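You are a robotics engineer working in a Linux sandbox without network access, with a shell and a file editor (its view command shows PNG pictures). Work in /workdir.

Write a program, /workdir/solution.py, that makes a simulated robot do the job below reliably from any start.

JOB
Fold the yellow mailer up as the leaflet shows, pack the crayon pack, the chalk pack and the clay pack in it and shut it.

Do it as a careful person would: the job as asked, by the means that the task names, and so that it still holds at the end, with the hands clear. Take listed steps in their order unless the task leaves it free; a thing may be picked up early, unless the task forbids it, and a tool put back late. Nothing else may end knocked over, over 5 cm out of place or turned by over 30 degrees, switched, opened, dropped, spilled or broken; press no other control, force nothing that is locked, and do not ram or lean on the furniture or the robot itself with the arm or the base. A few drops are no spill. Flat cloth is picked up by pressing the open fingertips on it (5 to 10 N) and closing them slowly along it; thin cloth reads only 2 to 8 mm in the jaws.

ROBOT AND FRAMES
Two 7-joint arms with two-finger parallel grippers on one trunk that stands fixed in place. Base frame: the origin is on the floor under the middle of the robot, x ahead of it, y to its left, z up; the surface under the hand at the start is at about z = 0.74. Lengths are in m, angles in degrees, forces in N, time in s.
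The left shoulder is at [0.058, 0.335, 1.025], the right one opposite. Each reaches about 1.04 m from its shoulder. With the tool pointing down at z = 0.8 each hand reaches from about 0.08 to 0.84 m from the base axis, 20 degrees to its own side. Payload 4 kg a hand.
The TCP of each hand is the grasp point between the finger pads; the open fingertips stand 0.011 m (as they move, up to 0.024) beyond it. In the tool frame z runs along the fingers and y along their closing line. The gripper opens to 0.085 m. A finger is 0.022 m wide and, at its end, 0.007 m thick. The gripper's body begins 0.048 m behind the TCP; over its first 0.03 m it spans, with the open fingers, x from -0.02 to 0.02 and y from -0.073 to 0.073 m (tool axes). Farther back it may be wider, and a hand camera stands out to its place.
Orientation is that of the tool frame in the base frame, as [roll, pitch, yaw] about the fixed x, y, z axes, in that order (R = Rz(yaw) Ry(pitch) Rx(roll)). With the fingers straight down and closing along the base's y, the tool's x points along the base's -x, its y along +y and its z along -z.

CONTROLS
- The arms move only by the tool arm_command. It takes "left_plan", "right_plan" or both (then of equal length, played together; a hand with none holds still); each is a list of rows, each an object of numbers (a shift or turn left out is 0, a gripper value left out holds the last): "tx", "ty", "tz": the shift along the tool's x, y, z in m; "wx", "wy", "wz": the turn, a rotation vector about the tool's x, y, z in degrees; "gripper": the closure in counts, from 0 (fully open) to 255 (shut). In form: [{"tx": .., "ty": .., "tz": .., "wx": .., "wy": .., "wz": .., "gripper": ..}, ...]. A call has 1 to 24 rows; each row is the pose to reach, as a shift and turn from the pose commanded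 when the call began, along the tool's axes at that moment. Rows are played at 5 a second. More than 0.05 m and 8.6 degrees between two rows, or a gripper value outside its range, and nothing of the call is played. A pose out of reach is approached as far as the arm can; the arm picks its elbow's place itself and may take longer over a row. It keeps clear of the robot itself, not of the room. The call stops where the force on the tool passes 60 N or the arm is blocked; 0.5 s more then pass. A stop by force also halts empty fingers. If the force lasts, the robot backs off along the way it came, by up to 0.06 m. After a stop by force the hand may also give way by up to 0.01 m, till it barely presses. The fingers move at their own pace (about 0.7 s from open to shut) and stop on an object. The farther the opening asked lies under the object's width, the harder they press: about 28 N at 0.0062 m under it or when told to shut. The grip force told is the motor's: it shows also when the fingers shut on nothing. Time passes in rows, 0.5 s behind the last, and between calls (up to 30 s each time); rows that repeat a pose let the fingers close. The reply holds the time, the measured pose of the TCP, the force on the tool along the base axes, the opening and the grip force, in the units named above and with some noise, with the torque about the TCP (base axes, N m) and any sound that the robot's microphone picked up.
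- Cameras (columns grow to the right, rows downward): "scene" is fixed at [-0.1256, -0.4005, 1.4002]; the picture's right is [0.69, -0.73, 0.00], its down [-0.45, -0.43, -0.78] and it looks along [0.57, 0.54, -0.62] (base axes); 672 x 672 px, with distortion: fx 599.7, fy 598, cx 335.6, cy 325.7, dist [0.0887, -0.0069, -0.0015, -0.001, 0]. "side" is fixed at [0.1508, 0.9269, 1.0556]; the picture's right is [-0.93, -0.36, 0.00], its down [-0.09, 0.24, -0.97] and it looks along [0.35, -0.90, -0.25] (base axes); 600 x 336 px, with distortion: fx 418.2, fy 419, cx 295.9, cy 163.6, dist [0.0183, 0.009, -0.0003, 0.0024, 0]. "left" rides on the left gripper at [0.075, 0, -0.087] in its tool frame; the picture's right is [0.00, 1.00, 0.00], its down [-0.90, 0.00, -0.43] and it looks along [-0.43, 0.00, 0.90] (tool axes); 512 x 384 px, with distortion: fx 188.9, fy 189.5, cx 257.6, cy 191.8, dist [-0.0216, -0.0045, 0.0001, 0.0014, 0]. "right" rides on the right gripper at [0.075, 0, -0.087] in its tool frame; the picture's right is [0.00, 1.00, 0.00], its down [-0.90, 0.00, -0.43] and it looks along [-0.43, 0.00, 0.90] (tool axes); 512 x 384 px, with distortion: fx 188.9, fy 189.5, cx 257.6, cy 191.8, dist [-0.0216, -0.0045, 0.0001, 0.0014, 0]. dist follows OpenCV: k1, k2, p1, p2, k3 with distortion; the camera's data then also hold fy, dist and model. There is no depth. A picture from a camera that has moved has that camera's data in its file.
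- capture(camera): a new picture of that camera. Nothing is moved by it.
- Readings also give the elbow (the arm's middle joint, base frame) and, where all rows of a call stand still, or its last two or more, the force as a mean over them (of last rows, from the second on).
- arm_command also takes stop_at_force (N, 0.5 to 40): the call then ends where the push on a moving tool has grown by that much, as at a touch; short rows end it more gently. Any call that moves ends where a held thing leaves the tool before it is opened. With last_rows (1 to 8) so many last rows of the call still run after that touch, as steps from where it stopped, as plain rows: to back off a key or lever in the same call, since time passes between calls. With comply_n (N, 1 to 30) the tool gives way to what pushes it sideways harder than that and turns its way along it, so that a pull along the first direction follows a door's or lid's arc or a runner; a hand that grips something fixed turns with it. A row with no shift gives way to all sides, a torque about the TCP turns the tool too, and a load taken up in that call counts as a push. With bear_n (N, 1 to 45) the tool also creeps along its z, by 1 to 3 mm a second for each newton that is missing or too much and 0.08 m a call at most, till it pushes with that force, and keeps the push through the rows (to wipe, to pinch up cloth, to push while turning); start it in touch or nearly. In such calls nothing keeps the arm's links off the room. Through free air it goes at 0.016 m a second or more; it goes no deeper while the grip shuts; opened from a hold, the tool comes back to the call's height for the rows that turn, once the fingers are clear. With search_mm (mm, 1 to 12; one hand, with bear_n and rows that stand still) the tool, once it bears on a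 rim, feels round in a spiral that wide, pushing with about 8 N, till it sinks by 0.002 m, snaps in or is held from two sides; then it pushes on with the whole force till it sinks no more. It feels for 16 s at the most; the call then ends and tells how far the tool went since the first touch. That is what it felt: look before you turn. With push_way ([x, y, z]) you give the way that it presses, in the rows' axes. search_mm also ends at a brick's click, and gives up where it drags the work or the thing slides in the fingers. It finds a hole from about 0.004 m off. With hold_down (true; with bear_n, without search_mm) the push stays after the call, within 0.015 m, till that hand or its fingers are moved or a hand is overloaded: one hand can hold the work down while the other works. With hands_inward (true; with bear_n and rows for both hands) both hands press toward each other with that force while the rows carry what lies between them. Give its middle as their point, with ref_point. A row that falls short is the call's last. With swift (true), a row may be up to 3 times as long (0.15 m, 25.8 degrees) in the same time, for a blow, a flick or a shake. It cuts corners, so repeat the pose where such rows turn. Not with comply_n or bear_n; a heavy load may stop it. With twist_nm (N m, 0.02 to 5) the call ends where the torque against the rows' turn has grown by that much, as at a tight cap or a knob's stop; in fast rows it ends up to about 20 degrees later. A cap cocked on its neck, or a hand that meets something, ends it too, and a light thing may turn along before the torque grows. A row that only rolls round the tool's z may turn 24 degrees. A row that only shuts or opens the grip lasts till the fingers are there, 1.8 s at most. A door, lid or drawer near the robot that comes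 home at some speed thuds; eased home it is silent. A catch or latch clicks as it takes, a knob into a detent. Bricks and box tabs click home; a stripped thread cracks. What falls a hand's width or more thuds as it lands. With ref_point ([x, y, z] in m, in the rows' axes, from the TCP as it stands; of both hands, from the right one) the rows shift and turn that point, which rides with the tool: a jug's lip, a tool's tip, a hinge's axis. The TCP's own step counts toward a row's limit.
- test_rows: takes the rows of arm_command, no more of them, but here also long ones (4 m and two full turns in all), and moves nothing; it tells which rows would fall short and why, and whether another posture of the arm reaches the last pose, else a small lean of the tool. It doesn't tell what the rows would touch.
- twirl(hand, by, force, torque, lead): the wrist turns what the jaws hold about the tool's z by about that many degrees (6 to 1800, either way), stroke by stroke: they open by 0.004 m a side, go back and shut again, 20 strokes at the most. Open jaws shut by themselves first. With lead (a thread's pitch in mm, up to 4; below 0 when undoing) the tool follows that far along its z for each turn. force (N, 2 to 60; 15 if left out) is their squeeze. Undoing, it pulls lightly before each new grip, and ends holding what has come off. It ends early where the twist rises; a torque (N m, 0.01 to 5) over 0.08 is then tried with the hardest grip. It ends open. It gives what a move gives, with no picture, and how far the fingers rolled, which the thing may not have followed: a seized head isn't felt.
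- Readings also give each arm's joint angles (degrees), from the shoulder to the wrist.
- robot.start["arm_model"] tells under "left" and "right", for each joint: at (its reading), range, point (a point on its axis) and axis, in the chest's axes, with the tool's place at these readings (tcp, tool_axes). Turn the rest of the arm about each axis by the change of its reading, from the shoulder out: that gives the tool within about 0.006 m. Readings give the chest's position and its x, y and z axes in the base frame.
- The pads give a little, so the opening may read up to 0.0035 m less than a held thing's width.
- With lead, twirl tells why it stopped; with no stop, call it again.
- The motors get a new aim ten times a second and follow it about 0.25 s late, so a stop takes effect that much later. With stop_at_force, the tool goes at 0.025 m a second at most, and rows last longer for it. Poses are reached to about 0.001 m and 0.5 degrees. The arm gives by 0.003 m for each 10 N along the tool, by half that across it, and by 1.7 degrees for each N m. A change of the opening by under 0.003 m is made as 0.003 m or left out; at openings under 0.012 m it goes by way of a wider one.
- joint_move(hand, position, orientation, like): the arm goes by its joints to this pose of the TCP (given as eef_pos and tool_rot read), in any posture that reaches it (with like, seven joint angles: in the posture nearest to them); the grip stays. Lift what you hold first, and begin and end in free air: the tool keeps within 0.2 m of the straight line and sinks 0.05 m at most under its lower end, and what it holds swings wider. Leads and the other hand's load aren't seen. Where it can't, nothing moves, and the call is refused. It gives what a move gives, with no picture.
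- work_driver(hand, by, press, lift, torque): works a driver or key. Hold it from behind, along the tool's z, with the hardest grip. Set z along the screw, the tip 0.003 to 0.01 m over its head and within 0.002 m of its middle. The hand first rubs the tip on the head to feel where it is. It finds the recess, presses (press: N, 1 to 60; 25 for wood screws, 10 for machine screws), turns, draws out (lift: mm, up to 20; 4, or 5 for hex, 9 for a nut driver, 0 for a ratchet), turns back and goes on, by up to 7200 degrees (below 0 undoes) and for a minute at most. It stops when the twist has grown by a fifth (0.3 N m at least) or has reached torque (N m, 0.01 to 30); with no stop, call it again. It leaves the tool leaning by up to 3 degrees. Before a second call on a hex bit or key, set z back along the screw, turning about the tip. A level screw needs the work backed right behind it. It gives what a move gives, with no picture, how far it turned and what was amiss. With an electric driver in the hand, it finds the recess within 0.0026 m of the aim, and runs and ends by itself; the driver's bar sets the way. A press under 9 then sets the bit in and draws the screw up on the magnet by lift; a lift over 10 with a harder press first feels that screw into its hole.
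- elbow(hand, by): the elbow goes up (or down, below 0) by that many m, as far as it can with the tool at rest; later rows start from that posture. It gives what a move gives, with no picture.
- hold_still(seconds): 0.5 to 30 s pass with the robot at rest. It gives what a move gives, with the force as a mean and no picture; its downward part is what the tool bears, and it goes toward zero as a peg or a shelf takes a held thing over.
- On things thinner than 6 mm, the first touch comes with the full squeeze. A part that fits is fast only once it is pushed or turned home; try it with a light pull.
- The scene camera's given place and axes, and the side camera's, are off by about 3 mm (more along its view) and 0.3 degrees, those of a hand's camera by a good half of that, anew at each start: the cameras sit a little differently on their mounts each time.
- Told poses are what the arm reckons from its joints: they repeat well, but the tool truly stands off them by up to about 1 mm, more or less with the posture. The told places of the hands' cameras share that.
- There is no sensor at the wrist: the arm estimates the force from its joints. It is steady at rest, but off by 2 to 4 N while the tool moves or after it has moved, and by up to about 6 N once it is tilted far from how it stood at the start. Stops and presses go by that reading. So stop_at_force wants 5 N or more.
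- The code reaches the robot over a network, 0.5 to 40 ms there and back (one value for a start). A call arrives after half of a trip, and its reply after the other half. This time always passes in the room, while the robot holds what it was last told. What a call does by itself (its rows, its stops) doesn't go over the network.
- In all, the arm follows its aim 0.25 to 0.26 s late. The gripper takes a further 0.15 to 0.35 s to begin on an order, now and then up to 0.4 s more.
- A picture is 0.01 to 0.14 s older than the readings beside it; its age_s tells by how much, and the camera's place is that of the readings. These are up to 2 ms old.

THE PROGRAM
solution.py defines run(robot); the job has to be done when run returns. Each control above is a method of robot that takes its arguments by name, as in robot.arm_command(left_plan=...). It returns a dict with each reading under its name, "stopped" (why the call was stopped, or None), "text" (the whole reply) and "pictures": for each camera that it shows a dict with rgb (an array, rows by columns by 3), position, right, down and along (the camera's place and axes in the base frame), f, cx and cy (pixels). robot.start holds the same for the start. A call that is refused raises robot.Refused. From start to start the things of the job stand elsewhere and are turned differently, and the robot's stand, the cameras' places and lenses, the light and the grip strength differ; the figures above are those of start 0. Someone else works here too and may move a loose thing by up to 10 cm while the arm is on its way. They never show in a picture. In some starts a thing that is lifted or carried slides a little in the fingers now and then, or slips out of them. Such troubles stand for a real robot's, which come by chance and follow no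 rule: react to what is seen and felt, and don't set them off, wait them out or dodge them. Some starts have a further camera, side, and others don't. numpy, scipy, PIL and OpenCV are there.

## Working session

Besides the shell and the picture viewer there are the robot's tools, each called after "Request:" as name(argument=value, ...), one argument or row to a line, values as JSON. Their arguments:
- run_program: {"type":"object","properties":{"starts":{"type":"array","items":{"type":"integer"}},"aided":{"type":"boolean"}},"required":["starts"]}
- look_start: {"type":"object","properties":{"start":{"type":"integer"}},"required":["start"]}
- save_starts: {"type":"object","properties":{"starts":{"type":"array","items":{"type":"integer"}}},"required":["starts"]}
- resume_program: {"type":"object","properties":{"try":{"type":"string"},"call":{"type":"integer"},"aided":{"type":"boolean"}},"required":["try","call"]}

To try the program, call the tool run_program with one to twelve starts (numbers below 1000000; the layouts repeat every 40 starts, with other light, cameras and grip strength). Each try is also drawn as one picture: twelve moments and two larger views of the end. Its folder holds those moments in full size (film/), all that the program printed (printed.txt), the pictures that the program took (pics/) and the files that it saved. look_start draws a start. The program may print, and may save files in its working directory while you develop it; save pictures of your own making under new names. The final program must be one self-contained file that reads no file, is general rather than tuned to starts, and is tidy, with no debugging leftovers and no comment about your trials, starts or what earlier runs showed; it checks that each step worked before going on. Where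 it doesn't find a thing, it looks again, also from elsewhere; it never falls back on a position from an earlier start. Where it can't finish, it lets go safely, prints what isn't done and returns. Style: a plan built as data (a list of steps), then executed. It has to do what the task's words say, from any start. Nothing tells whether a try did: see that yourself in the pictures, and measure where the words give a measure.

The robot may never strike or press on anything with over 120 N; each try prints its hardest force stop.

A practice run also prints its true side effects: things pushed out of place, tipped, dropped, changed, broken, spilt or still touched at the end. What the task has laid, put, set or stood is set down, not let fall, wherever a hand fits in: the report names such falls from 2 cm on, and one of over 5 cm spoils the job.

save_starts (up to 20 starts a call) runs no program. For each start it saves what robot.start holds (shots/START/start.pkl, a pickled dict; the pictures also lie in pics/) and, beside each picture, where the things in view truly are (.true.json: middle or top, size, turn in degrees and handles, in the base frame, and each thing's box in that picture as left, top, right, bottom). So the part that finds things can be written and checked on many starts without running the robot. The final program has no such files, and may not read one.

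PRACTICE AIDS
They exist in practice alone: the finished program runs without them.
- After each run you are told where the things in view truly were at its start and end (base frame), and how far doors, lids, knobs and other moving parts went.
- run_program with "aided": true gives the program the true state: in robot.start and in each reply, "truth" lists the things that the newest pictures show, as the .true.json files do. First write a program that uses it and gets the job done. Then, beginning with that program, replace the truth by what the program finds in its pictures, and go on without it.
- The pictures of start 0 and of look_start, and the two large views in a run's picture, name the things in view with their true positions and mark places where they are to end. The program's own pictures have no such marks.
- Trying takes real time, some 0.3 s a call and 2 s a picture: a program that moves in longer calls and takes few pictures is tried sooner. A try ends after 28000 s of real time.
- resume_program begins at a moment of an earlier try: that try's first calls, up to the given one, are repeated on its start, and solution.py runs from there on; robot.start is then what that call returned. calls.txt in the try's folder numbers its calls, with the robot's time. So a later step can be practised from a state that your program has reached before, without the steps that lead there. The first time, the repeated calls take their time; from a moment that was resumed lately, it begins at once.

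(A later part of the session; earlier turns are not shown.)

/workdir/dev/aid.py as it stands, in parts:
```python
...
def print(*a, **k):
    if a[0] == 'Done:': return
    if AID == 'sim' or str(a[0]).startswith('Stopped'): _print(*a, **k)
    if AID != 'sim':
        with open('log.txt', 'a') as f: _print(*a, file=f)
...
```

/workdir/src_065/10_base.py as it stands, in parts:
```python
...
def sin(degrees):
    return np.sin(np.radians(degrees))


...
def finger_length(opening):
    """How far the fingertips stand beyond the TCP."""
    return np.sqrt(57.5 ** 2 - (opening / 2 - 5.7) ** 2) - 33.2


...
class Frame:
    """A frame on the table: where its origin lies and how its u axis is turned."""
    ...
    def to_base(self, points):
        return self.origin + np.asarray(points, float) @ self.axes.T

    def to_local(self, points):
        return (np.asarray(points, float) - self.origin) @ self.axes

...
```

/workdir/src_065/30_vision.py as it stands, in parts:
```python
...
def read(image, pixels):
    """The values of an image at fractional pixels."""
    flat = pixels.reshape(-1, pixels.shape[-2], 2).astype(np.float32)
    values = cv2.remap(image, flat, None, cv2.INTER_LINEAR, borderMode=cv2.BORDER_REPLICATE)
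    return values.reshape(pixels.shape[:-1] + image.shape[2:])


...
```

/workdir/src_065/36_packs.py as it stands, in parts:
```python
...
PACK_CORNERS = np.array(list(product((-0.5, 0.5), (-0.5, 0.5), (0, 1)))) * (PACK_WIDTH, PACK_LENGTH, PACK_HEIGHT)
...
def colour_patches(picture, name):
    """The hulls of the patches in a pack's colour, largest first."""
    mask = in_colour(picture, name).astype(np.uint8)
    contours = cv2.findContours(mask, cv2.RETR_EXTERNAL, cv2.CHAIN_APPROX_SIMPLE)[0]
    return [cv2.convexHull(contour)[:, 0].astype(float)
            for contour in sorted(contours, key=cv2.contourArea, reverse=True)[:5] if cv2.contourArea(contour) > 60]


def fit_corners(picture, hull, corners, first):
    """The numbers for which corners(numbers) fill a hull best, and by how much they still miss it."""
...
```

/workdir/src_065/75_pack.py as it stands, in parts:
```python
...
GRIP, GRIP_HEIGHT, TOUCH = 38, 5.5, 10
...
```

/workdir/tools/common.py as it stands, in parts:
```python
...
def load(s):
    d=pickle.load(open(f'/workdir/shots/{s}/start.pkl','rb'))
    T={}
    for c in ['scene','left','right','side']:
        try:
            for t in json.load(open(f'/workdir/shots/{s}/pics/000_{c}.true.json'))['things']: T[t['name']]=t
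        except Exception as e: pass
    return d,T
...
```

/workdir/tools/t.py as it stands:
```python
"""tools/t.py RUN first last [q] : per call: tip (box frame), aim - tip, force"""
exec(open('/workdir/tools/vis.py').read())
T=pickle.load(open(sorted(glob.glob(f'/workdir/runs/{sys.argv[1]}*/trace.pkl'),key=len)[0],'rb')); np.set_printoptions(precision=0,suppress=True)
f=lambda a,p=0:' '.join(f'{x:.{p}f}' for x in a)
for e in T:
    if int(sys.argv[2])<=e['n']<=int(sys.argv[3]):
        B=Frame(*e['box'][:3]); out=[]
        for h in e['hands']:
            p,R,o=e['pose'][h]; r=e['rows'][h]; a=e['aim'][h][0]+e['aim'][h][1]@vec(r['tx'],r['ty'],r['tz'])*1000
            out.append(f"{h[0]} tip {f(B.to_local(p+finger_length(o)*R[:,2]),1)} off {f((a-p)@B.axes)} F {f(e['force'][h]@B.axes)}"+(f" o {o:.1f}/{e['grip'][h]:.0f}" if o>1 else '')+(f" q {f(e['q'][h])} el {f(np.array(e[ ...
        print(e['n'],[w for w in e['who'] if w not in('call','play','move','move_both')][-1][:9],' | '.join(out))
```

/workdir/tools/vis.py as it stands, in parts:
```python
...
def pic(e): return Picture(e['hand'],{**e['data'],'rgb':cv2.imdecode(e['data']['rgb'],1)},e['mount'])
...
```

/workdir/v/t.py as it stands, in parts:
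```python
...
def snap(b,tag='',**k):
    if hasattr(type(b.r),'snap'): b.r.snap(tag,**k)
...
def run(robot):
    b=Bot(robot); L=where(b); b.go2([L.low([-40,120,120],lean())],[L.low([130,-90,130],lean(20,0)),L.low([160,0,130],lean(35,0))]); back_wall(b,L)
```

View /workdir/v/a.png

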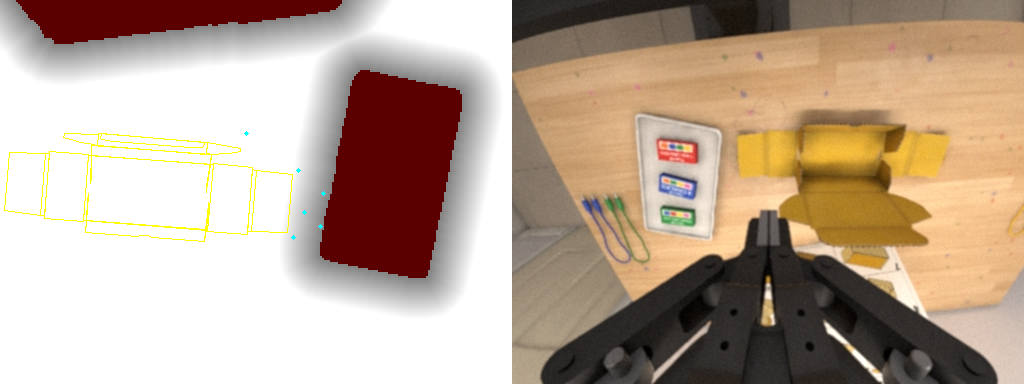

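```bash
cd /workdir
cat > v/slid.py <<'E'
exec(open('/workdir/tools/vis.py').read())
exec(''.join(open(f).read() for f in sorted(glob.glob('/workdir/src/[4-9]*.py'))))
import os
def cases():
  for d in sorted(glob.glob('/workdir/runs/06[36]*')):
    L,_=pickle.load(open(d+'/log.pkl','rb')); box=None
    for e in L:
        if e['kind']=='look': box=Frame(*e['seen'][:3]); true=e['true']
        elif e['step'].startswith('pack the') and e['hand']=='right':
            p,R,o=e['tcp']; tip=box.to_local(p+finger_length(0)*R[:,2])
            if abs(tip[1]+67)<8 and abs(tip[0])<20 and 80<tip[2]<100:
                name=e['step'][9:]; t=e['packs'][name]
                yield d[-3:].strip('t'),name,box,e,tip,box.to_local(1000*np.array(t['centre'])),t
if __name__=='__main__':
  rows={}
  for r,name,box,e,tip,c,t in cases():
    P=pic(e); patches=colour_patches(P,name); u=np.round(tip[0]/10.5)*10.5 if name!='clay pack' else tip[0]
    unslid=PACK_CORNERS+(u,-70,85-GRIP_HEIGHT)
    slid,mis=fit_corners(P,patches[0],lambda s: box.to_base(unslid+(0,*s)),[0,0])
    rows.setdefault(name,[]).append(f"{r}:{c[1]+70:+.0f}/{slid[0]:+.0f}"+(f"(t{t['tilt']:.0f})" if t['tilt']>2 else ''))
  for n,v in rows.items(): print(n,'true/est',*v)
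E
python3 v/slid.py; grep -B3 -A3 "isn't between" runs/066_start107/log.txt | cut -c1-120 | head -3; python3 - <<'E'
import pickle,subprocess
for r,st in (('107','pack the clay pack'),('119','pack the clay pack'),('95','pack the chalk pack')):
    T=pickle.load(open(f'/workdir/runs/066_start{r}/trace.pkl','rb')); n=[e['n'] for e in T if e['step']==st]
    print(r,subprocess.run(['python3','/workdir/tools/t.py',f'066_start{r}',str(n[0]),str(n[0]+11)],capture_output=True,text=True).stdout)
E
```

```text
crayon pack true/est 41:-3/-3 43:+1/-1 46:-0/-0 47:-1/-0 49:-5/-6 50:-2/-3 51:+1/+1 52:+1/-0 53:-1/-1 54:-2/-2 100:-3/-3 107:+0/-1 110:-2/-3 113:+2/+2 119:+1/-2 80:-1/-2 82:-4/-4 88:-2/-2 95:+1/+1 96:+0/+0 97:-3/-3
chalk pack true/est 41:-3/-2 43:-1/-1 46:+0/-1 47:+0/+1 49:-5/-3 50:-1/-3 51:+1/+3 52:+1/-2 53:+0/-1 54:-2/-2 100:-1/-7 107:-2/+2 110:-2/+0 113:+0/+2 119:+2/+2 80:-1/-0 82:-4/-2 88:-1/-2 95:+2/+3 96:+1/+1 97:-1/-2
clay pack true/est 41:-2/-0 43:+1/-1 46:-1/-2 47:-2/-0 49:-4/-2 50:+0/+0 51:+2/+3 52:+0/-2 53:+0/-0 54:-3/-2 100:-1/-3 107:-2/+1 110:-2/+0 113:+1/+3 119:-1/-1 80:-0/-1 82:-4/-2 88:-1/-2 95:-0/+1 96:-2/+0 97:-2/-2
    packs [-48.   2.  11.  -4.   0.] [49. -5. 11. -2.  0.] [ 264. -130.   13.  -75.    0.]
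    in box {'cra': -48, 'cha': 51}
   [433] stopped in row 2 (right hand): the held thing left the tool; the commanded pose is now the measured one
107 418 search_pa r tip 299.4 20.5 290.1 off 1 -0 -0 F -1 -1 -3
420 pick_pack r tip 265.5 -129.8 144.5 off 1 -1 -0 F 0 1 -1 o 62.1/0
422 pick_pack r tip 267.9 -129.9 44.7 off -1 -1 -0 F 1 0 -2 o 62.1/0
424 pick_pack r tip 266.4 -129.8 240.4 off 0 -1 -1 F 0 -0 -3 o 62.1/0
426 pick_pack r tip 217.9 -53.3 143.9 off 0 -1 0 F 1 0 -2 o 62.1/0
428 pick_pack r tip 219.7 -54.6 43.9 off -0 -0 0 F 1 0 -0 o 62.1/0

119 478 search_pa r tip 300.1 20.2 290.5 off -0 -0 -0 F -0 -1 1
480 search_pa r tip 299.8 -99.8 289.1 off 0 -0 1 F 3 -0 -2
482 search_pa r tip 300.6 121.1 290.1 off -1 -1 -0 F 0 -1 1
484 search_pa r tip 460.2 19.6 290.4 off -0 1 -0 F 3 -1 -1
486 search_pa r tip 119.7 -129.2 289.5 off 0 -1 1 F 2 -1 1
488 pick_pack r tip 242.8 106.8 145.3 off -1 -1 -1 F 2 0 -1 o 61.5/0

95 383 pick_pack r tip 371.1 -8.0 144.7 off 0 -1 -0 F -2 0 -0 o 61.9/0
385 pick_pack r tip 370.8 -9.3 44.4 off -0 -0 -0 F -1 -0 1 o 61.9/0
387 pick_pack r tip 370.6 -9.2 37.2 off 0 -0 1 F -1 0 1 o 61.9/0
388 pick_pack r tip 370.9 -9.1 19.0 off -0 -0 1 F -1 -0 1 o 61.9/0
389 pick_pack r tip 372.3 -9.2 15.7 off -0 -0 1 F -1 -0 1 o 42.2/21
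390 pick_pack r tip 372.3 -9.4 29.5 off -0 -0 1 F -1 -0 -2 o 42.2/0
391 put_pack r tip 372.4 -9.3 40.4 off -194 -66 55 F -1 0 -1 o 38.0/0
392 let_go r tip 371.9 -9.4 41.8 off 0 0 -0 F -1 0 -1 o 47.9/0
393 let_go r tip 360.8 -10.5 69.2 off -0 0 0 F -1 0 -1 o 47.9/0
394 let_go r tip 361.0 -9.9 230.5 off -0 -0 -0 F 0 -1 -1 o 47.9/0
```

```bash
cd /workdir; wc -l src/*.py; cat src/10_base.py src/20_model.py src/40_arms.py src/50_cell.py
```

```text
  114 src/10_base.py
  111 src/20_model.py
  181 src/30_vision.py
   52 src/32_track.py
   32 src/34_table.py
   64 src/36_packs.py
  101 src/40_arms.py
  121 src/50_cell.py
  240 src/60_flat.py
  138 src/70_sides.py
  147 src/75_pack.py
  100 src/80_lid.py
   94 src/90_plan.py
 1495 total
"""Fold the yellow mailer as its leaflet shows, pack the three art packs in it and shut it.

Lengths are in mm, angles in degrees, forces in N. Most paths are written in the mailer's own
frame: its origin is on the table under the middle of the floor, u points to the robot's right,
v toward the lid and z up. A side is +1 (right) or -1 (left).

Card springs back, so each crease is bent well past the angle at which it has to rest.
"""
from collections import namedtuple
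from contextlib import suppress
from itertools import product

import cv2
import numpy as np
from scipy.optimize import least_squares
from scipy.spatial.transform import Rotation

TABLE = 740.0
U, V, Z = np.eye(3)
HANDS = ("left", "right")
SIDE = {1: "right", -1: "left"}


class Trouble(Exception):
    """Something didn't go as planned; the step may be tried again."""


# ---------------------------------------------------------------- geometry

def vec(*values):
    return np.array(values, float)


def sin(degrees):
    return np.sin(np.radians(degrees))


def cos(degrees):
    return np.cos(np.radians(degrees))


def turn(axis, degrees):
    """The rotation about a unit axis."""
    return cv2.Rodrigues(np.asarray(axis, float) * np.radians(degrees))[0]


def wrap(degrees, period=360):
    return (degrees + period / 2) % period - period / 2


def unit(vectors):
    return vectors / np.maximum(np.linalg.norm(vectors, axis=-1, keepdims=True), 1e-9)


def raised(out, angle):
    """The level direction out, raised by an angle."""
    return cos(angle) * out + sin(angle) * Z


def lean(u=0, v=0, spin=0):
    """Tool axes with the fingers down and the wrist leaning toward +u and +v. Without spin the jaws
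    close along u and the camera is on the robot's side."""
    return turn(V, u) @ turn(U, -v) @ turn(Z, spin) @ np.column_stack([-V, -U, -Z])


def lead(axes, way):
    """The corner of the shut fingertips that leads along a way, from their middle."""
    shares = way @ axes[:, :2]
    return axes[:, :2] @ (np.where(np.abs(shares) > 1e-3, np.sign(shares), 0) * (11, 7))


def thickness(axes, way):
    """How far the shut fingers, which widen behind their tips, stand out along a way."""
    corners = np.array([(x, s * y, z) for x in (-11, 11) for s in (-1, 1) for y, z in ((7, 0), (12, -6))])
    return (corners @ axes.T @ way).max()


def give(axes, force):
    """How much farther the arm has to aim in order to push with a force."""
    return axes @ ((0.72, 0.72, 0.31) * (force @ axes))


def finger_length(opening):
    """How far the fingertips stand beyond the TCP."""
    return np.sqrt(57.5 ** 2 - (opening / 2 - 5.7) ** 2) - 33.2


Pose = namedtuple("Pose", "place axes opening")


class Frame:
    """A frame on the table: where its origin lies and how its u axis is turned."""

    def __init__(self, x, y, yaw):
        self.x, self.y, self.yaw = x, y, yaw
        self.origin, self.axes = vec(x, y, TABLE), turn(Z, yaw)

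    def to_base(self, points):
        return self.origin + np.asarray(points, float) @ self.axes.T

    def to_local(self, points):
        return (np.asarray(points, float) - self.origin) @ self.axes

    def tip(self, point, axes, opening=0.0, width=None):
        """The pose with the middle of the fingertips at a point. width is that of a thing which keeps
        the jaws from reaching their opening."""
        back = finger_length(opening if width is None else width) * axes[:, 2]
        return Pose(self.to_base(np.asarray(point, float) - back), self.axes @ axes, opening)

    def low(self, point, axes, opening=0.0, width=None):
        """The same, with the fingertips' lowest corner at the point's height."""
        return self.tip(np.asarray(point, float) - lead(axes, -Z)[2] * Z, axes, opening, width)


# ---------------------------------------------------------------- the mailer

HALF_CARD = 1.4
Panel = namedtuple("Panel", "parent hinge out outline")


def cut_blank():
    """The panels of the flat blank, parents first. Each folds up about the line through hinge
    that runs across out."""
    def mirrored(half):
        return half + [(-u, v) for u, v in reversed(half)]

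    panels = {
        "floor": Panel(None, (0, 0), (0, 1), mirrored([(93.4, -49), (93.4, 49)])),
        "front wall": Panel("floor", (0, -49), (0, -1), mirrored([(90, -49), (90, -107.5), (11, -107.5), (5, -99)])),
        "back wall": Panel("floor", (0, 49), (0, 1), mirrored([(90, 49), (90, 108)])),
        "lid": Panel("back wall", (0, 108), (0, 1), mirrored([(82, 108), (82, 202.5)])),
        "tuck flap": Panel("lid", (0, 202.5), (0, 1),
                           mirrored([(77.5, 202.5), (77.5, 236), (75, 246), (68, 253.5), (58, 256.5)]))}
    ear = [(90, 52), (131, 52), (135.5, 56), (135.5, 90), (110, 105.5), (90, 106)]
    wing = [(82, 111), (95, 114), (107, 122), (117, 132), (133, 151), (133, 179), (82, 197)]
    for s, side in SIDE.items():
        for name, parent, outline in (
                ("front ear", "front wall", [(u, -v) for u, v in ear]),
                ("back ear", "back wall", ear),
                ("lid wing", "lid", wing),
                ("outer wall", "floor", [(93.4, -50.5), (152.5, -50.5), (152.5, 50.5), (93.4, 50.5)]),
                ("wall top", f"{side} outer wall", [(152.5, -46.5), (159.2, -46.5), (159.2, 46.5), (152.5, 46.5)]),
                ("inner wall", f"{side} wall top", [(159.2, -46.5), (216.7, -43.3), (216.7, 43.3), (159.2, 46.5)])):
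            panels[f"{side} {name}"] = Panel(parent, (s * outline[0][0], 0), (s, 0), [(s * u, v) for u, v in outline])
    return panels


PANELS = cut_blank()
NAMES = list(PANELS)
CORNER = vec(-230, -120)


def draw_blank():
    """Which panel covers each square millimetre of the flat blank; -1 where there is none."""
    drawing = np.full((390, 460), -1, np.int32)
    for k, panel in enumerate(PANELS.values()):
        cv2.fillPoly(drawing, [np.round(panel.outline - CORNER).astype(np.int32)], k)
    return drawing


def sample_outlines(spacing=4.0):
    """Points along all panel outlines: panel number, place, outward direction, and whether the
    card is cut there rather than creased."""
    samples = []
    for k, panel in enumerate(PANELS.values()):
        outline = np.array(panel.outline, np.float32)
        sense = np.sign(cv2.contourArea(outline, True))
        for a, b in zip(outline, np.roll(outline, -1, axis=0)):
            out = sense * unit(vec(b[1] - a[1], a[0] - b[0]))
            count = int(np.linalg.norm(b - a) / spacing)
            for point in a + (b - a) * ((np.arange(count) + 0.5) / max(count, 1))[:, None]:
                u, v = np.round(point + 1.6 * out - CORNER).astype(int)
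                beyond = DRAWING[v, u]
                creased = beyond >= 0 and (PANELS[NAMES[beyond]].parent == NAMES[k] or panel.parent == NAMES[beyond])
                samples.append((k, (*point, 0), (*out, 0), not creased))
    return [np.array(column) for column in zip(*samples)]


DRAWING = draw_blank()
EDGE_PANEL, EDGE_POINT, EDGE_OUT, EDGE_CUT = sample_outlines()


class Mailer:
    """A state of the mailer: x, y, yaw, then the angle of each panel's crease (0 is flat)."""

    def __init__(self, state):
        self.state = np.array(state, float)
        self.frame = Frame(*self.state[:3])
        self.fold = dict(zip(NAMES[1:], self.state[3:]))
        places = {"floor": (self.frame.axes, self.frame.to_base(HALF_CARD * Z))}
        for name, angle in self.fold.items():
            panel = PANELS[name]
            axes, origin = places[panel.parent]
            hinge, bend = vec(*panel.hinge, 0), turn((panel.out[1], -panel.out[0], 0), angle)
            places[name] = (axes @ bend, origin + axes @ (hinge - bend @ hinge))
        self.axes, self.origins = (np.array(column) for column in zip(*places.values()))

    def changed(self, folds):
        return Mailer([*self.state[:3], *{**self.fold, **folds}.values()])

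    def moved(self, x, y, yaw):
        return Mailer([x, y, yaw, *self.state[3:]])

    def carry(self, panel, directions):
        """Directions in the flat blank, as their panels now carry them in the base frame."""
        return np.einsum("...ij,...j->...i", self.axes[panel], directions)

    def place(self, panel, points):
        return self.origins[panel] + self.carry(panel, points)

    def outlines(self):
        return [self.place(k, np.pad(np.array(panel.outline, float), ((0, 0), (0, 1))))
                for k, panel in enumerate(PANELS.values())]

    def meets(self, eye, points):
        """For each panel and each line of sight, the share of the way from eye to the point at which
        the line meets that panel; infinite where it passes by."""
        start = np.einsum("kij,ki->kj", self.axes, eye - self.origins)[:, None]
        way = (points - eye) @ self.axes
        share = -start[..., 2] / np.where(np.abs(way[..., 2]) < 1e-6, 1e-6, way[..., 2])
        spot = np.clip(start[..., :2] + share[..., None] * way[..., :2] - CORNER + 0.5, 0, (459, 389)).astype(int)
        inside = DRAWING[spot[..., 1], spot[..., 0]] == np.arange(len(NAMES))[:, None]
        return np.where(inside & (share > 0), share, np.inf)


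# ---------------------------------------------------------------- the arms

FULL_OPENING = 85.2
ROWS_A_CALL = 20
# Elbows up and out: the posture from which all paths can be reached, as a place and the joints' angles there.
POSTURES = {"left": ((480, 300), [-24, 30, -58, 85, 25, 80, 147]), "right": ((480, -200), [-16, 28, -50, 80, 21, 82, 146])}


class Arms:
    """Moves the hands through poses in the base frame, and keeps what they were last told and what they read."""

    def __init__(self, robot):
        self.robot, self.reading, self.clicks, self.carrying = robot, dict(robot.start), 0, False
        self.aim = {hand: self.measured(hand) for hand in HANDS}

    def call(self, control, **arguments):
        try:
            reply = getattr(self.robot, control)(**arguments)
        except self.robot.Refused as refusal:
            raise Trouble(f"{control} was refused: {refusal}") from None
        self.reading.update(reply)
        self.clicks += "click" in reply["text"]
        return reply

    def measured(self, hand):
        axes = Rotation.from_euler("xyz", self.reading[f"{hand}_tool_rot"], degrees=True).as_matrix()
        return Pose(1000 * np.array(self.reading[f"{hand}_eef_pos"], float), axes, self.opening(hand))

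    def opening(self, hand):
        return 1000 * self.reading[f"{hand}_opening"]

    def fingertips(self, hand):
        pose = self.measured(hand)
        return pose.place + finger_length(0) * pose.axes[:, 2]

    def force(self, hand):
        return np.array(self.reading[f"{hand}_ft_force"], float)

    def adopt_poses(self):
        """After a stop the robot aims at where its hands are."""
        self.aim = {hand: self.measured(hand)._replace(opening=aim.opening) for hand, aim in self.aim.items()}

    def take_posture(self, hand, height):
        place, joints = POSTURES[hand]
        self.call("joint_move", hand=hand, position=[x / 1000 for x in (*place, height)], orientation=[180, 0, 180],
                  like=joints)
        self.adopt_poses()

    def wrist_flipped(self, hand):
        return self.reading[f"{hand}_joint angles"][5] < 0

    def move(self, hand, *way, step=40, **options):
        self.move_both({hand: way}, step, **options)

    def move_both(self, ways, step=40, **options):
        """Lead each hand through its way in rows of at most step. The hands pass their poses together."""
        paths = {hand: [self.aim[hand]] for hand in ways}
        for k in range(max(map(len, ways.values()))):
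            legs = {hand: (paths[hand][-1], way[min(k, len(way) - 1)]) for hand, way in ways.items()}
            turns = {hand: Rotation.from_matrix(a.axes.T @ b.axes).as_rotvec() for hand, (a, b) in legs.items()}
            length = max(max(np.linalg.norm(b.place - a.place) / step, np.degrees(np.linalg.norm(turns[hand])) / 8)
                         for hand, (a, b) in legs.items())
            for share in np.linspace(0, 1, max(1, int(np.ceil(length - 1e-6))) + 1)[1:]:
                for hand, (a, b) in legs.items():
                    axes = a.axes @ Rotation.from_rotvec(share * turns[hand]).as_matrix()
                    paths[hand].append(Pose(a.place + share * (b.place - a.place), axes, b.opening))
        self.play({hand: path[1:] for hand, path in paths.items()}, options)

    def row(self, hand, pose):
        aim = self.aim[hand]
        shift = (pose.place - aim.place) @ aim.axes / 1000
        twist = Rotation.from_matrix(aim.axes.T @ pose.axes).as_rotvec(degrees=True)
        closure = np.clip(255 * (1 - pose.opening / FULL_OPENING), 0, 255)
        return dict(zip(("tx", "ty", "tz", "wx", "wy", "wz", "gripper"), map(float, (*shift, *twist, closure))))

    def play(self, paths, options):
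        while any(paths.values()):
            parts = {hand: path[:ROWS_A_CALL] for hand, path in paths.items()}
            plans = {f"{hand}_plan": [self.row(hand, pose) for pose in part] for hand, part in parts.items()}
            reply = self.call("arm_command", **plans, **options)
            stopped, aims = reply["stopped"], dict(self.aim)
            if stopped:
                self.adopt_poses()
                if "stop_at_force" in options and "held thing" not in stopped:
                    return
                if self.carrying or "held thing" not in stopped:
                    raise Trouble(stopped)
                # Card that slides out from between the jaws stops a call, too; both hands go on.
                done = int(stopped.split("row ")[1].split()[0]) - 1
                left = len(max(paths.values(), key=len)) - done
                paths = {hand: paths[hand][done:] if hand in paths else [aims[hand]] * left for hand in HANDS}
                continue
            for hand, part in parts.items():
                self.aim[hand] = part[-1]
                short = np.linalg.norm(self.measured(hand).place - part[-1].place)
                if short > (3 if "out of reach" in reply["text"] else 15) + 0.8 * np.linalg.norm(self.force(hand)):
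                    self.adopt_poses()
                    raise Trouble(f"the {hand} hand can't reach its place")
            paths = {hand: path[ROWS_A_CALL:] for hand, path in paths.items()}


# ---------------------------------------------------------------- the work place

UPRIGHT = lean()
WORK_YAW = -95.0
MOST_LAG = 30.0  # an arm that stays much farther behind its aim counts as blocked


def within_reach(s, pose):
    """The pose, drawn toward the shoulder on side s if the wrist would stand too far from it."""
    wrist = pose.place - 312 * pose.axes[:, 2] - (58, -s * 335, 1025)
    excess = np.hypot(*wrist[:2]) - np.sqrt(715 ** 2 - wrist[2] ** 2)
    return pose._replace(place=pose.place - max(excess, 0) * unit(wrist * (1, 1, 0)))


class Cell(Arms):
    """The robot, with what it knows of the table and the mailer."""

    def __init__(self, robot):
        super().__init__(robot)
        self.mounts = {hand: np.zeros(6) for hand in HANDS}
        self.mailer = self.table = self.berth = self.contents = None
        self.pictures, self.attempt, self.tops_pressed = [], 0, False

    @property
    def box(self):
        return self.mailer.frame

    @property
    def fold(self):
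        return self.mailer.fold

    def felt(self, hand):
        """The force on a hand, along the mailer's axes."""
        return self.force(hand) @ self.box.axes

    def capture(self, hand):
        return Picture(hand, self.call("capture", camera=hand)["pictures"][hand], self.mounts[hand])

    def hover(self, frame, v, z, spin=0):
        """Both hands side by side over a frame, above all that can stand there."""
        self.move_both({hand: [within_reach(s, frame.tip([s * 150, v, z], lean(spin=-s * spin)))]
                        for s, hand in SIDE.items()})

    def park(self, shift=0):
        flat = self.fold["back wall"] < 45
        self.hover(Frame(self.box.x, self.box.y, WORK_YAW), (70 if flat else -25) + shift, 260 if flat else 290)
        if any(np.linalg.norm(self.measured(hand).place - self.aim[hand].place) > 3 for hand in HANDS):
            self.adopt_poses()

    def unflip_wrists(self):
        """A wrist that has passed through its straight position may stay flipped over, which takes the elbow
        too near the trunk. It is turned back high above the table."""
        self.move_both({hand: [Pose(vec(*place, 1120), Frame(0, 0, -90).axes @ UPRIGHT, 0)]
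                        for hand, (place, _) in POSTURES.items()})
        for hand in filter(self.wrist_flipped, HANDS):
            self.take_posture(hand, 1120)

    def look(self, likely):
        """Measure the mailer anew; likely names the creases that may have changed, and their likely angles."""
        before, self.mailer, self.contents = self.mailer, self.mailer.changed(likely), None
        for shift in (0, -60, 40):
            self.park(shift)
            self.pictures = [self.capture(hand) for hand in HANDS]
            mailer, quality = track(before, self.pictures, likely)
            if quality > 0.55:
                self.mailer = mailer
                return
        raise Trouble("the mailer can't be made out")

    def inside(self, point):
        u, v, _ = self.box.to_local(point)
        return abs(u) < 86 and abs(v) < 48

    def base_at(self, point):
        """How far over the table a pack lies at a point: in the mailer, on the tray or on the table itself."""
        return 2 * HALF_CARD if self.inside(point) else 5.0 if self.table.gap(point[None])[0] < 0 else 0.0

    def find(self, name, pictures):
        return find_packs(name, pictures, self.base_at)

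    def hold(self, hand, spot, axes, force, above, brace=0 * Z):
        """Press the card on the table with shut fingertips. Returns the way back up."""
        box, push, point = self.box, brace - force * Z, vec(*spot, 3.5)
        self.move(hand, box.low([*spot, above], axes), box.low(point + 4 * Z, axes))
        unloaded, deeper = self.felt(hand), give(axes, push)
        self.move(hand, box.low(point, axes), *[box.low(point + deeper, axes)] * 2, step=8)
        for _ in range(3):
            exerted = unloaded - self.felt(hand)
            if np.linalg.norm(push - exerted) < 5 or exerted[2] > -4:
                break
            more = np.clip(push[2] / exerted[2], 0.7, min(1.8, MOST_LAG / np.linalg.norm(deeper)))
            deeper = more * deeper + give(axes, (push - more * exerted) * (1, 1, 0))
            self.move(hand, *[box.low(point + deeper, axes)] * 2, step=8)
        if self.felt(hand)[2] - unloaded[2] < force / 2 or self.fingertips(hand)[2] > TABLE + 14:
            raise Trouble(f"the {hand} hand doesn't hold the card down")
        return [box.low(point, axes), box.low(point + 8 * Z, axes)]

    def hold_floor(self, s, worker, v=-8, tilt=11):
        """The hand on side s goes to the pose worker while the other holds the mailer's floor down.
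        Returns the holder's way out."""
        box, axes = self.box, lean(-6 * s, -tilt)
        above = box.low([-28 * s, v - 24, 130], axes)
        self.move_both({SIDE[-s]: [above], SIDE[s]: [worker]})
        return self.hold(SIDE[-s], (-28 * s, v), axes, 36, 60) + [above]

    def let_go(self):
        """Take the hands out of the work one by one, whatever they were doing."""
        for hand in sorted(HANDS, key=lambda hand: np.linalg.norm(self.force(hand))):
            here = self.measured(hand)
            loose = here._replace(opening=min(here.opening + 10, FULL_OPENING) * (here.opening > 1.5))
            back = loose._replace(place=here.place - 30 * here.axes[:, 2])
            high = back._replace(place=vec(*back.place[:2], max(back.place[2], TABLE + 250)))
            for way in ([loose] * 4, [back], [high]):
                try:
                    self.move(hand, *way, step=20)
                except Trouble as trouble:
                    print("While letting go:", trouble)
                    with suppress(Trouble):
                        self.call("elbow", hand=hand, by=0.15)
```

```bash
cd /workdir; cat src/70_sides.py src/75_pack.py
```

```text
# ---------------------------------------------------------------- the side walls

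def side_hold(cell, s):
    return cell.hold_floor(s, cell.box.low([s * 190, -50, 150], lean(s * 20)))


def raise_walls(cell):
    """Folding the ears has drawn the front and back walls outward; push both up again."""
    box, axes = cell.box, lean(20)

    def lead_finger(*points, step=40):
        cell.move("right", *[box.tip(point, axes) for point in points], step=step)

    release = side_hold(cell, 1)
    lead_finger((100, -120, 110), (68, -115, 38))
    lead_finger((68, -57, 38), step=15)
    lead_finger((68, -78, 38), step=4)
    lead_finger((68, -90, 100), (190, -50, 170), (215, 60, 170), (205, 160, 130), (122, 160, 98))
    lead_finger((122, 100, 98), (122, 55, 108), step=20)
    lead_finger((122, 100, 104), step=8)
    lead_finger((215, 100, 140), (215, 0, 150))
    cell.move("left", *release)


def roll_side(cell, s):
    """Raise a side and roll its inner wall over the ears; on the way back, crease its narrow top."""
    box, hand, out = cell.box, SIDE[s], s * U
    hinge = vec(s * 93.4, -12, HALF_CARD)

    def at(u, z, tilt=32):
        return box.tip([s * u, -12, z], lean(s * tilt, -6))

    def behind_flap(outer, flap, radius, tilt=32):
        axes, push = lean(s * tilt, -6), raised(out, flap + 90)
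        point = hinge + 66 * raised(out, outer) + radius * raised(out, flap)
        return box.tip(point - push * (thickness(axes, push) + HALF_CARD), axes)

    def on_top(outer, top, inner, tilt, deeper=3):
        flap = outer + top + inner
        point = hinge + 59.1 * raised(out, outer) + 6.7 * raised(out, outer + top) + 8 * raised(out, flap)
        point += (HALF_CARD - deeper) * raised(out, flap - 90) + 7 * raised(out, 180 - tilt)
        return box.tip(point, lean(s * tilt, -6))

    release = side_hold(cell, s)
    cell.move(hand, at(240, 60), at(236, 6))
    cell.move(hand, at(222, 6), at(218, 9), at(214, 14), at(209, 19), at(200, 21), at(185, 22),
              behind_flap(2, 81, 17), step=12)
    cell.move(hand, *[behind_flap(*stage) for stage in ((10, 90, 16), (20, 100, 16), (32, 112, 15), (45, 125, 15),
                                                        (60, 140, 16), (75, 155, 17), (86, 166, 18, 26))], step=12)
    cell.move(hand, at(77, 68, 20), at(75, 62, 18), at(74, 56, 18), step=4)
    cell.move(hand, on_top(88, 80, 34, 20), on_top(75, 88, 24, 24), on_top(60, 100, 12, 28, 4),
              on_top(48, 112, 2, 32, 6), *[on_top(38, 124, -8, 35, 8)] * 3, step=5)
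    cell.move(hand, on_top(42, 80, 10, 35, 0), on_top(42, 60, 20, 35, -8), at(170, 110, 35), step=8)
    cell.move(SIDE[-s], *release)


def pinch_ears(cell, s):
    """Take both ears of a side by their tips and draw them down, which stands the front and back walls
    upright. The hand keeps its hold."""
    box, hand = cell.box, SIDE[s]

    def at(z, opening=0.3):
        return box.tip([s * 90, 0.5, z], lean(0, -10), opening)

    def height():
        return cell.fingertips(hand)[2] - TABLE

    cell.move(hand, at(130, 22), at(65, 22))
    cell.move(hand, at(21, 22), step=20)
    cell.move(hand, *[at(21)] * 7)
    walls = (cell.fold["front wall"] + cell.fold["back wall"]) / 2
    goal, z = height() - (86 - walls) / 1.15, 17
    for _ in range(8):
        if height() - goal < 0.8 or cell.felt(hand)[2] > 48:
            break
        z -= np.clip(height() - goal, 1.5, 5)
        cell.move(hand, at(z), step=2)
    if abs(s * box.to_local(cell.fingertips(hand))[0] - 90) > 4.5:
        raise Trouble("the ears have buckled sideways")
    return [at(height() - 1), *[at(height() - 1, 20)] * 5, at(70, 20), at(130, 20)]


def over_top(box, s, z):
    return box.tip([s * 89.5, -12, z], lean(0, -6))


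def lock_side(cell, s):
    """Close the rolled side over the ears between the jaws, slide its tab into the floor's slot and
    press its top flat. The first side needs the walls held upright from the other."""
    box, hand, out = cell.box, SIDE[s], s * U

    def astride(outer, radius, tilt, width, opening=None, back=0):
        axes = lean(s * tilt, -6)
        point = vec(s * 93.4, -12, HALF_CARD) + radius * raised(out, outer) + HALF_CARD * raised(out, outer - 90)
        point += width / 2 * raised(out, 180 - tilt) - back * axes[:, 2]
        return box.tip(point, axes, width if opening is None else opening, width)

    def on_wall(z, opening):
        return astride(90, z, 0, 9.5, opening)

    if cell.fold[f"{SIDE[-s]} outer wall"] < 80:
        release = pinch_ears(cell, -s)
    else:
        release = side_hold(cell, s)
    clicks = cell.clicks
    cell.move(hand, astride(30, 58, 55, 52, back=60))
    cell.move(hand, astride(30, 56, 55, 52), step=12)
    cell.move(hand, astride(50, 52, 48, 50), astride(70, 48, 40, 46), astride(88, 42, 30, 40), step=12)
    cell.move(hand, astride(90, 34, 20, 38), astride(90, 24, 10, 36), astride(90, 13, 2, 35), step=8)
    for width in (26, 20, 15, 11):
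        cell.move(hand, *[astride(90, 13, 0, width)] * 3)
    cell.move(hand, *[on_wall(13, 6)] * 4)
    cell.move(hand, on_wall(1, 6), step=3)
    if cell.clicks == clicks:
        cell.move(hand, *[on_wall(1, 3)] * 3, on_wall(-11, 3), step=3)
    cell.move(hand, on_wall(11, 6), *[on_wall(11, 20)] * 4, step=5)
    cell.move(hand, on_wall(80, 20), *[on_wall(76, 0)] * 4, step=20)
    for z in (49, 46):
        cell.move(hand, over_top(box, s, 64), *[over_top(box, s, z)] * 2, step=5)
        cell.move(hand, over_top(box, s, 70), step=6)
        if cell.clicks > clicks:
            break
    cell.move(hand, over_top(box, s, 130))
    cell.move(SIDE[-s], *release, step=20)


def press_tops(cell):
    """Press both locked sides' tops at once, and feel that they bear the fingers."""
    def lead_hands(*heights, step=40):
        cell.move_both({hand: [over_top(cell.box, s, z) for z in heights] for s, hand in SIDE.items()}, step)
        return np.array([cell.felt(hand)[2] for hand in HANDS])

    unloaded = lead_hands(130, 72)
    cell.tops_pressed = min(lead_hands(64, 48, 48, step=5) - unloaded) > 10
    lead_hands(70, step=6)
    lead_hands(130)


# ---------------------------------------------------------------- packing

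CARRYING = lean(0, -22)
GRIP, GRIP_HEIGHT, TOUCH = 38, 5.5, 10
SIDE_PLACE = 49


def over_pack(frame, u, z, opening, v=0):
    return frame.low([u, v + 3, z], CARRYING, opening, width=0)


def grip_height(cell):
    return cell.fingertips("right")[2] + lead(CARRYING, -Z)[2] - TABLE


def holds_pack(cell):
    return GRIP + 1.5 < cell.opening("right") < PACK_WIDTH + 4


def contents(cell):
    """Where along u each pack in the mailer lies, seen from right above it."""
    if cell.contents is None:
        cell.move_both({"left": [cell.box.tip([-220, -25, 290], UPRIGHT)], "right": [cell.box.tip([0, -30, 170], UPRIGHT)]})
        cell.contents = packs_inside(cell.box, cell.capture("right"))
        cell.move("right", cell.box.tip([110, -40, 270], UPRIGHT))
    return cell.contents


def search_pack(cell, name):
    """A pack outside the mailer, in the newest pictures or else in new ones from other places."""
    def candidates(pictures):
        return [pack for pack in cell.find(name, pictures) if not cell.inside(pack.frame.origin)]

    packs = candidates(cell.pictures)
    for u, v in ((300, 20), (300, -100), (300, 120), (460, 20), (120, -130)):
        if any(pack.misfit < 3.5 for pack in packs):
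            break
        cell.move("right", within_reach(1, cell.box.tip([u, v, 290], UPRIGHT)))
        packs += candidates([cell.capture("right")])
    if not packs:
        raise Trouble(f"the {name} is nowhere to be seen")
    return min(packs, key=lambda pack: pack.misfit)


def pick_pack(cell, name):
    """Come down on a pack in stages, looking again at each, and lift it. Returns where it lay."""
    pack, stages = search_pack(cell, name), [130, 30]
    for _ in range(8):
        # Of the two ways round, the one that the right wrist can turn to.
        frame = Frame(pack.frame.x, pack.frame.y, (pack.frame.yaw + 260) % 180 - 260)
        if not stages:
            break
        cell.move("right", over_pack(frame, 0, pack.base + stages.pop(0), 62))
        seen = cell.find(name, [cell.capture("right")])
        if seen and np.linalg.norm(seen[0].frame.origin - frame.origin) < 12:
            pack = seen[0]
        else:
            cell.move("right", over_pack(frame, 0, 230, 62))
            cell.pictures, stages = [cell.capture("right")], [130, 30]
            pack = search_pack(cell, name)
    z = pack.base + GRIP_HEIGHT
    cell.move("right", over_pack(frame, 0, pack.base + 24, 62))
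    cell.move("right", over_pack(frame, 0, z, 62), step=6, stop_at_force=TOUCH)
    if grip_height(cell) > z + 4:
        raise Trouble(f"the fingers don't get down beside the {name}")
    cell.move("right", *[over_pack(frame, 0, z, GRIP)] * 4)
    cell.move("right", over_pack(frame, 0, z + 14, GRIP), step=7)
    if not holds_pack(cell):
        raise Trouble(f"the {name} isn't between the jaws")
    return frame


def set_down(cell, frame, u, z, v=0):
    """Lower the pack till the fingers are at a height or it touches, and let it go."""
    cell.move("right", over_pack(frame, u, z, GRIP, v), step=6, stop_at_force=TOUCH)
    z = max(z, grip_height(cell))
    if z > 40:
        raise Trouble("the pack has met something on its way down")
    cell.carrying = False
    cell.move("right", *[over_pack(frame, u, z, 48, v)] * 3)
    cell.move("right", over_pack(frame, u, z + 22, 48, v), step=12)


def lay_in(cell, name, others):
    """The first two packs are set down near the middle, where the jaws have room; the last is let go
    just above the floor, between the others."""
    box = cell.box
    if len(others) < 2:
        u, z = -21 * np.sign(others[0]) if others else -21, 2 * HALF_CARD + GRIP_HEIGHT + 0.5
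    else:
        u, z = np.clip(np.mean(others), -10, 10), 2 * HALF_CARD + PACK_HEIGHT + 0.7
    cell.move("right", over_pack(box, u / 2, 85, GRIP, -70))
    picture = cell.capture("right")
    patches = colour_patches(picture, name)
    if not (patches and holds_pack(cell)):
        raise Trouble(f"the {name} has slipped out")
    unslid = PACK_CORNERS + (u / 2, -70, 85 - GRIP_HEIGHT)
    slid, _ = fit_corners(picture, patches[0], lambda slid: box.to_base(unslid + (0, *slid)), [0, 0])
    v = -np.clip(slid[0], -10, 10)
    cell.move("right", over_pack(box, u / 2, 80, GRIP, v))
    cell.move("right", over_pack(box, u / 2, 50, GRIP, v), over_pack(box, u, 30, GRIP, v), step=6, stop_at_force=TOUCH)
    set_down(cell, box, u, z, v)
    cell.move("right", over_pack(box, 0, 75, 48), over_pack(box, 0, 110, 48, -50))


def put_pack(cell, name):
    """Carry a pack into the mailer; one that can't get in goes back to where it lay."""
    others = list(contents(cell).values())
    frame = pick_pack(cell, name)
    cell.carrying = True
    try:
        cell.move("right", over_pack(frame, 0, 90, GRIP), over_pack(cell.box, 170, 90, GRIP, -70))
        lay_in(cell, name, others)
    except Trouble:
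        if cell.carrying and holds_pack(cell):
            here = cell.aim["right"]
            cell.move("right", here._replace(place=vec(*here.place[:2], TABLE + 125)),
                      over_pack(cell.box, 170, 100, GRIP, -70), over_pack(frame, 0, 100, GRIP), over_pack(frame, 0, 35, GRIP))
            set_down(cell, frame, 0, cell.base_at(frame.origin) + GRIP_HEIGHT)
        raise
    finally:
        cell.carrying = False


def own_side(cell, name):
    """The side on which a pack lies, seen from the other packs or else from the middle."""
    places = contents(cell)
    others = [u for other, u in places.items() if other != name]
    return 1 if places.get(name, 0) > np.mean(others or [0]) else -1


def lies_aside(cell, name):
    return own_side(cell, name) * contents(cell).get(name, 0) > SIDE_PLACE - 4.5


def push_aside(cell, name):
    """Push a pack toward its side, but not so far that the lid's wing would come down on it."""
    box, s = cell.box, own_side(cell, name)
    start, end = contents(cell).get(name, 21 * s) - 35 * s, (SIDE_PLACE - 34) * s
    cell.move("right", over_pack(box, 0, 130, 0, -30), over_pack(box, start / 2, 75, 0), over_pack(box, start, 28, 0, 4))
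    cell.move("right", over_pack(box, start, 6, 0, 4), step=6, stop_at_force=TOUCH)
    if grip_height(cell) > 11:
        raise Trouble(f"the fingers don't get down beside the {name}")
    cell.move("right", *[over_pack(box, end, 6, 0, 4)] * 2, over_pack(box, end - 14 * s, 8, 0, 4), step=10)
    cell.move("right", over_pack(box, 0, 75, 0), over_pack(box, 0, 110, 0, -50))
```

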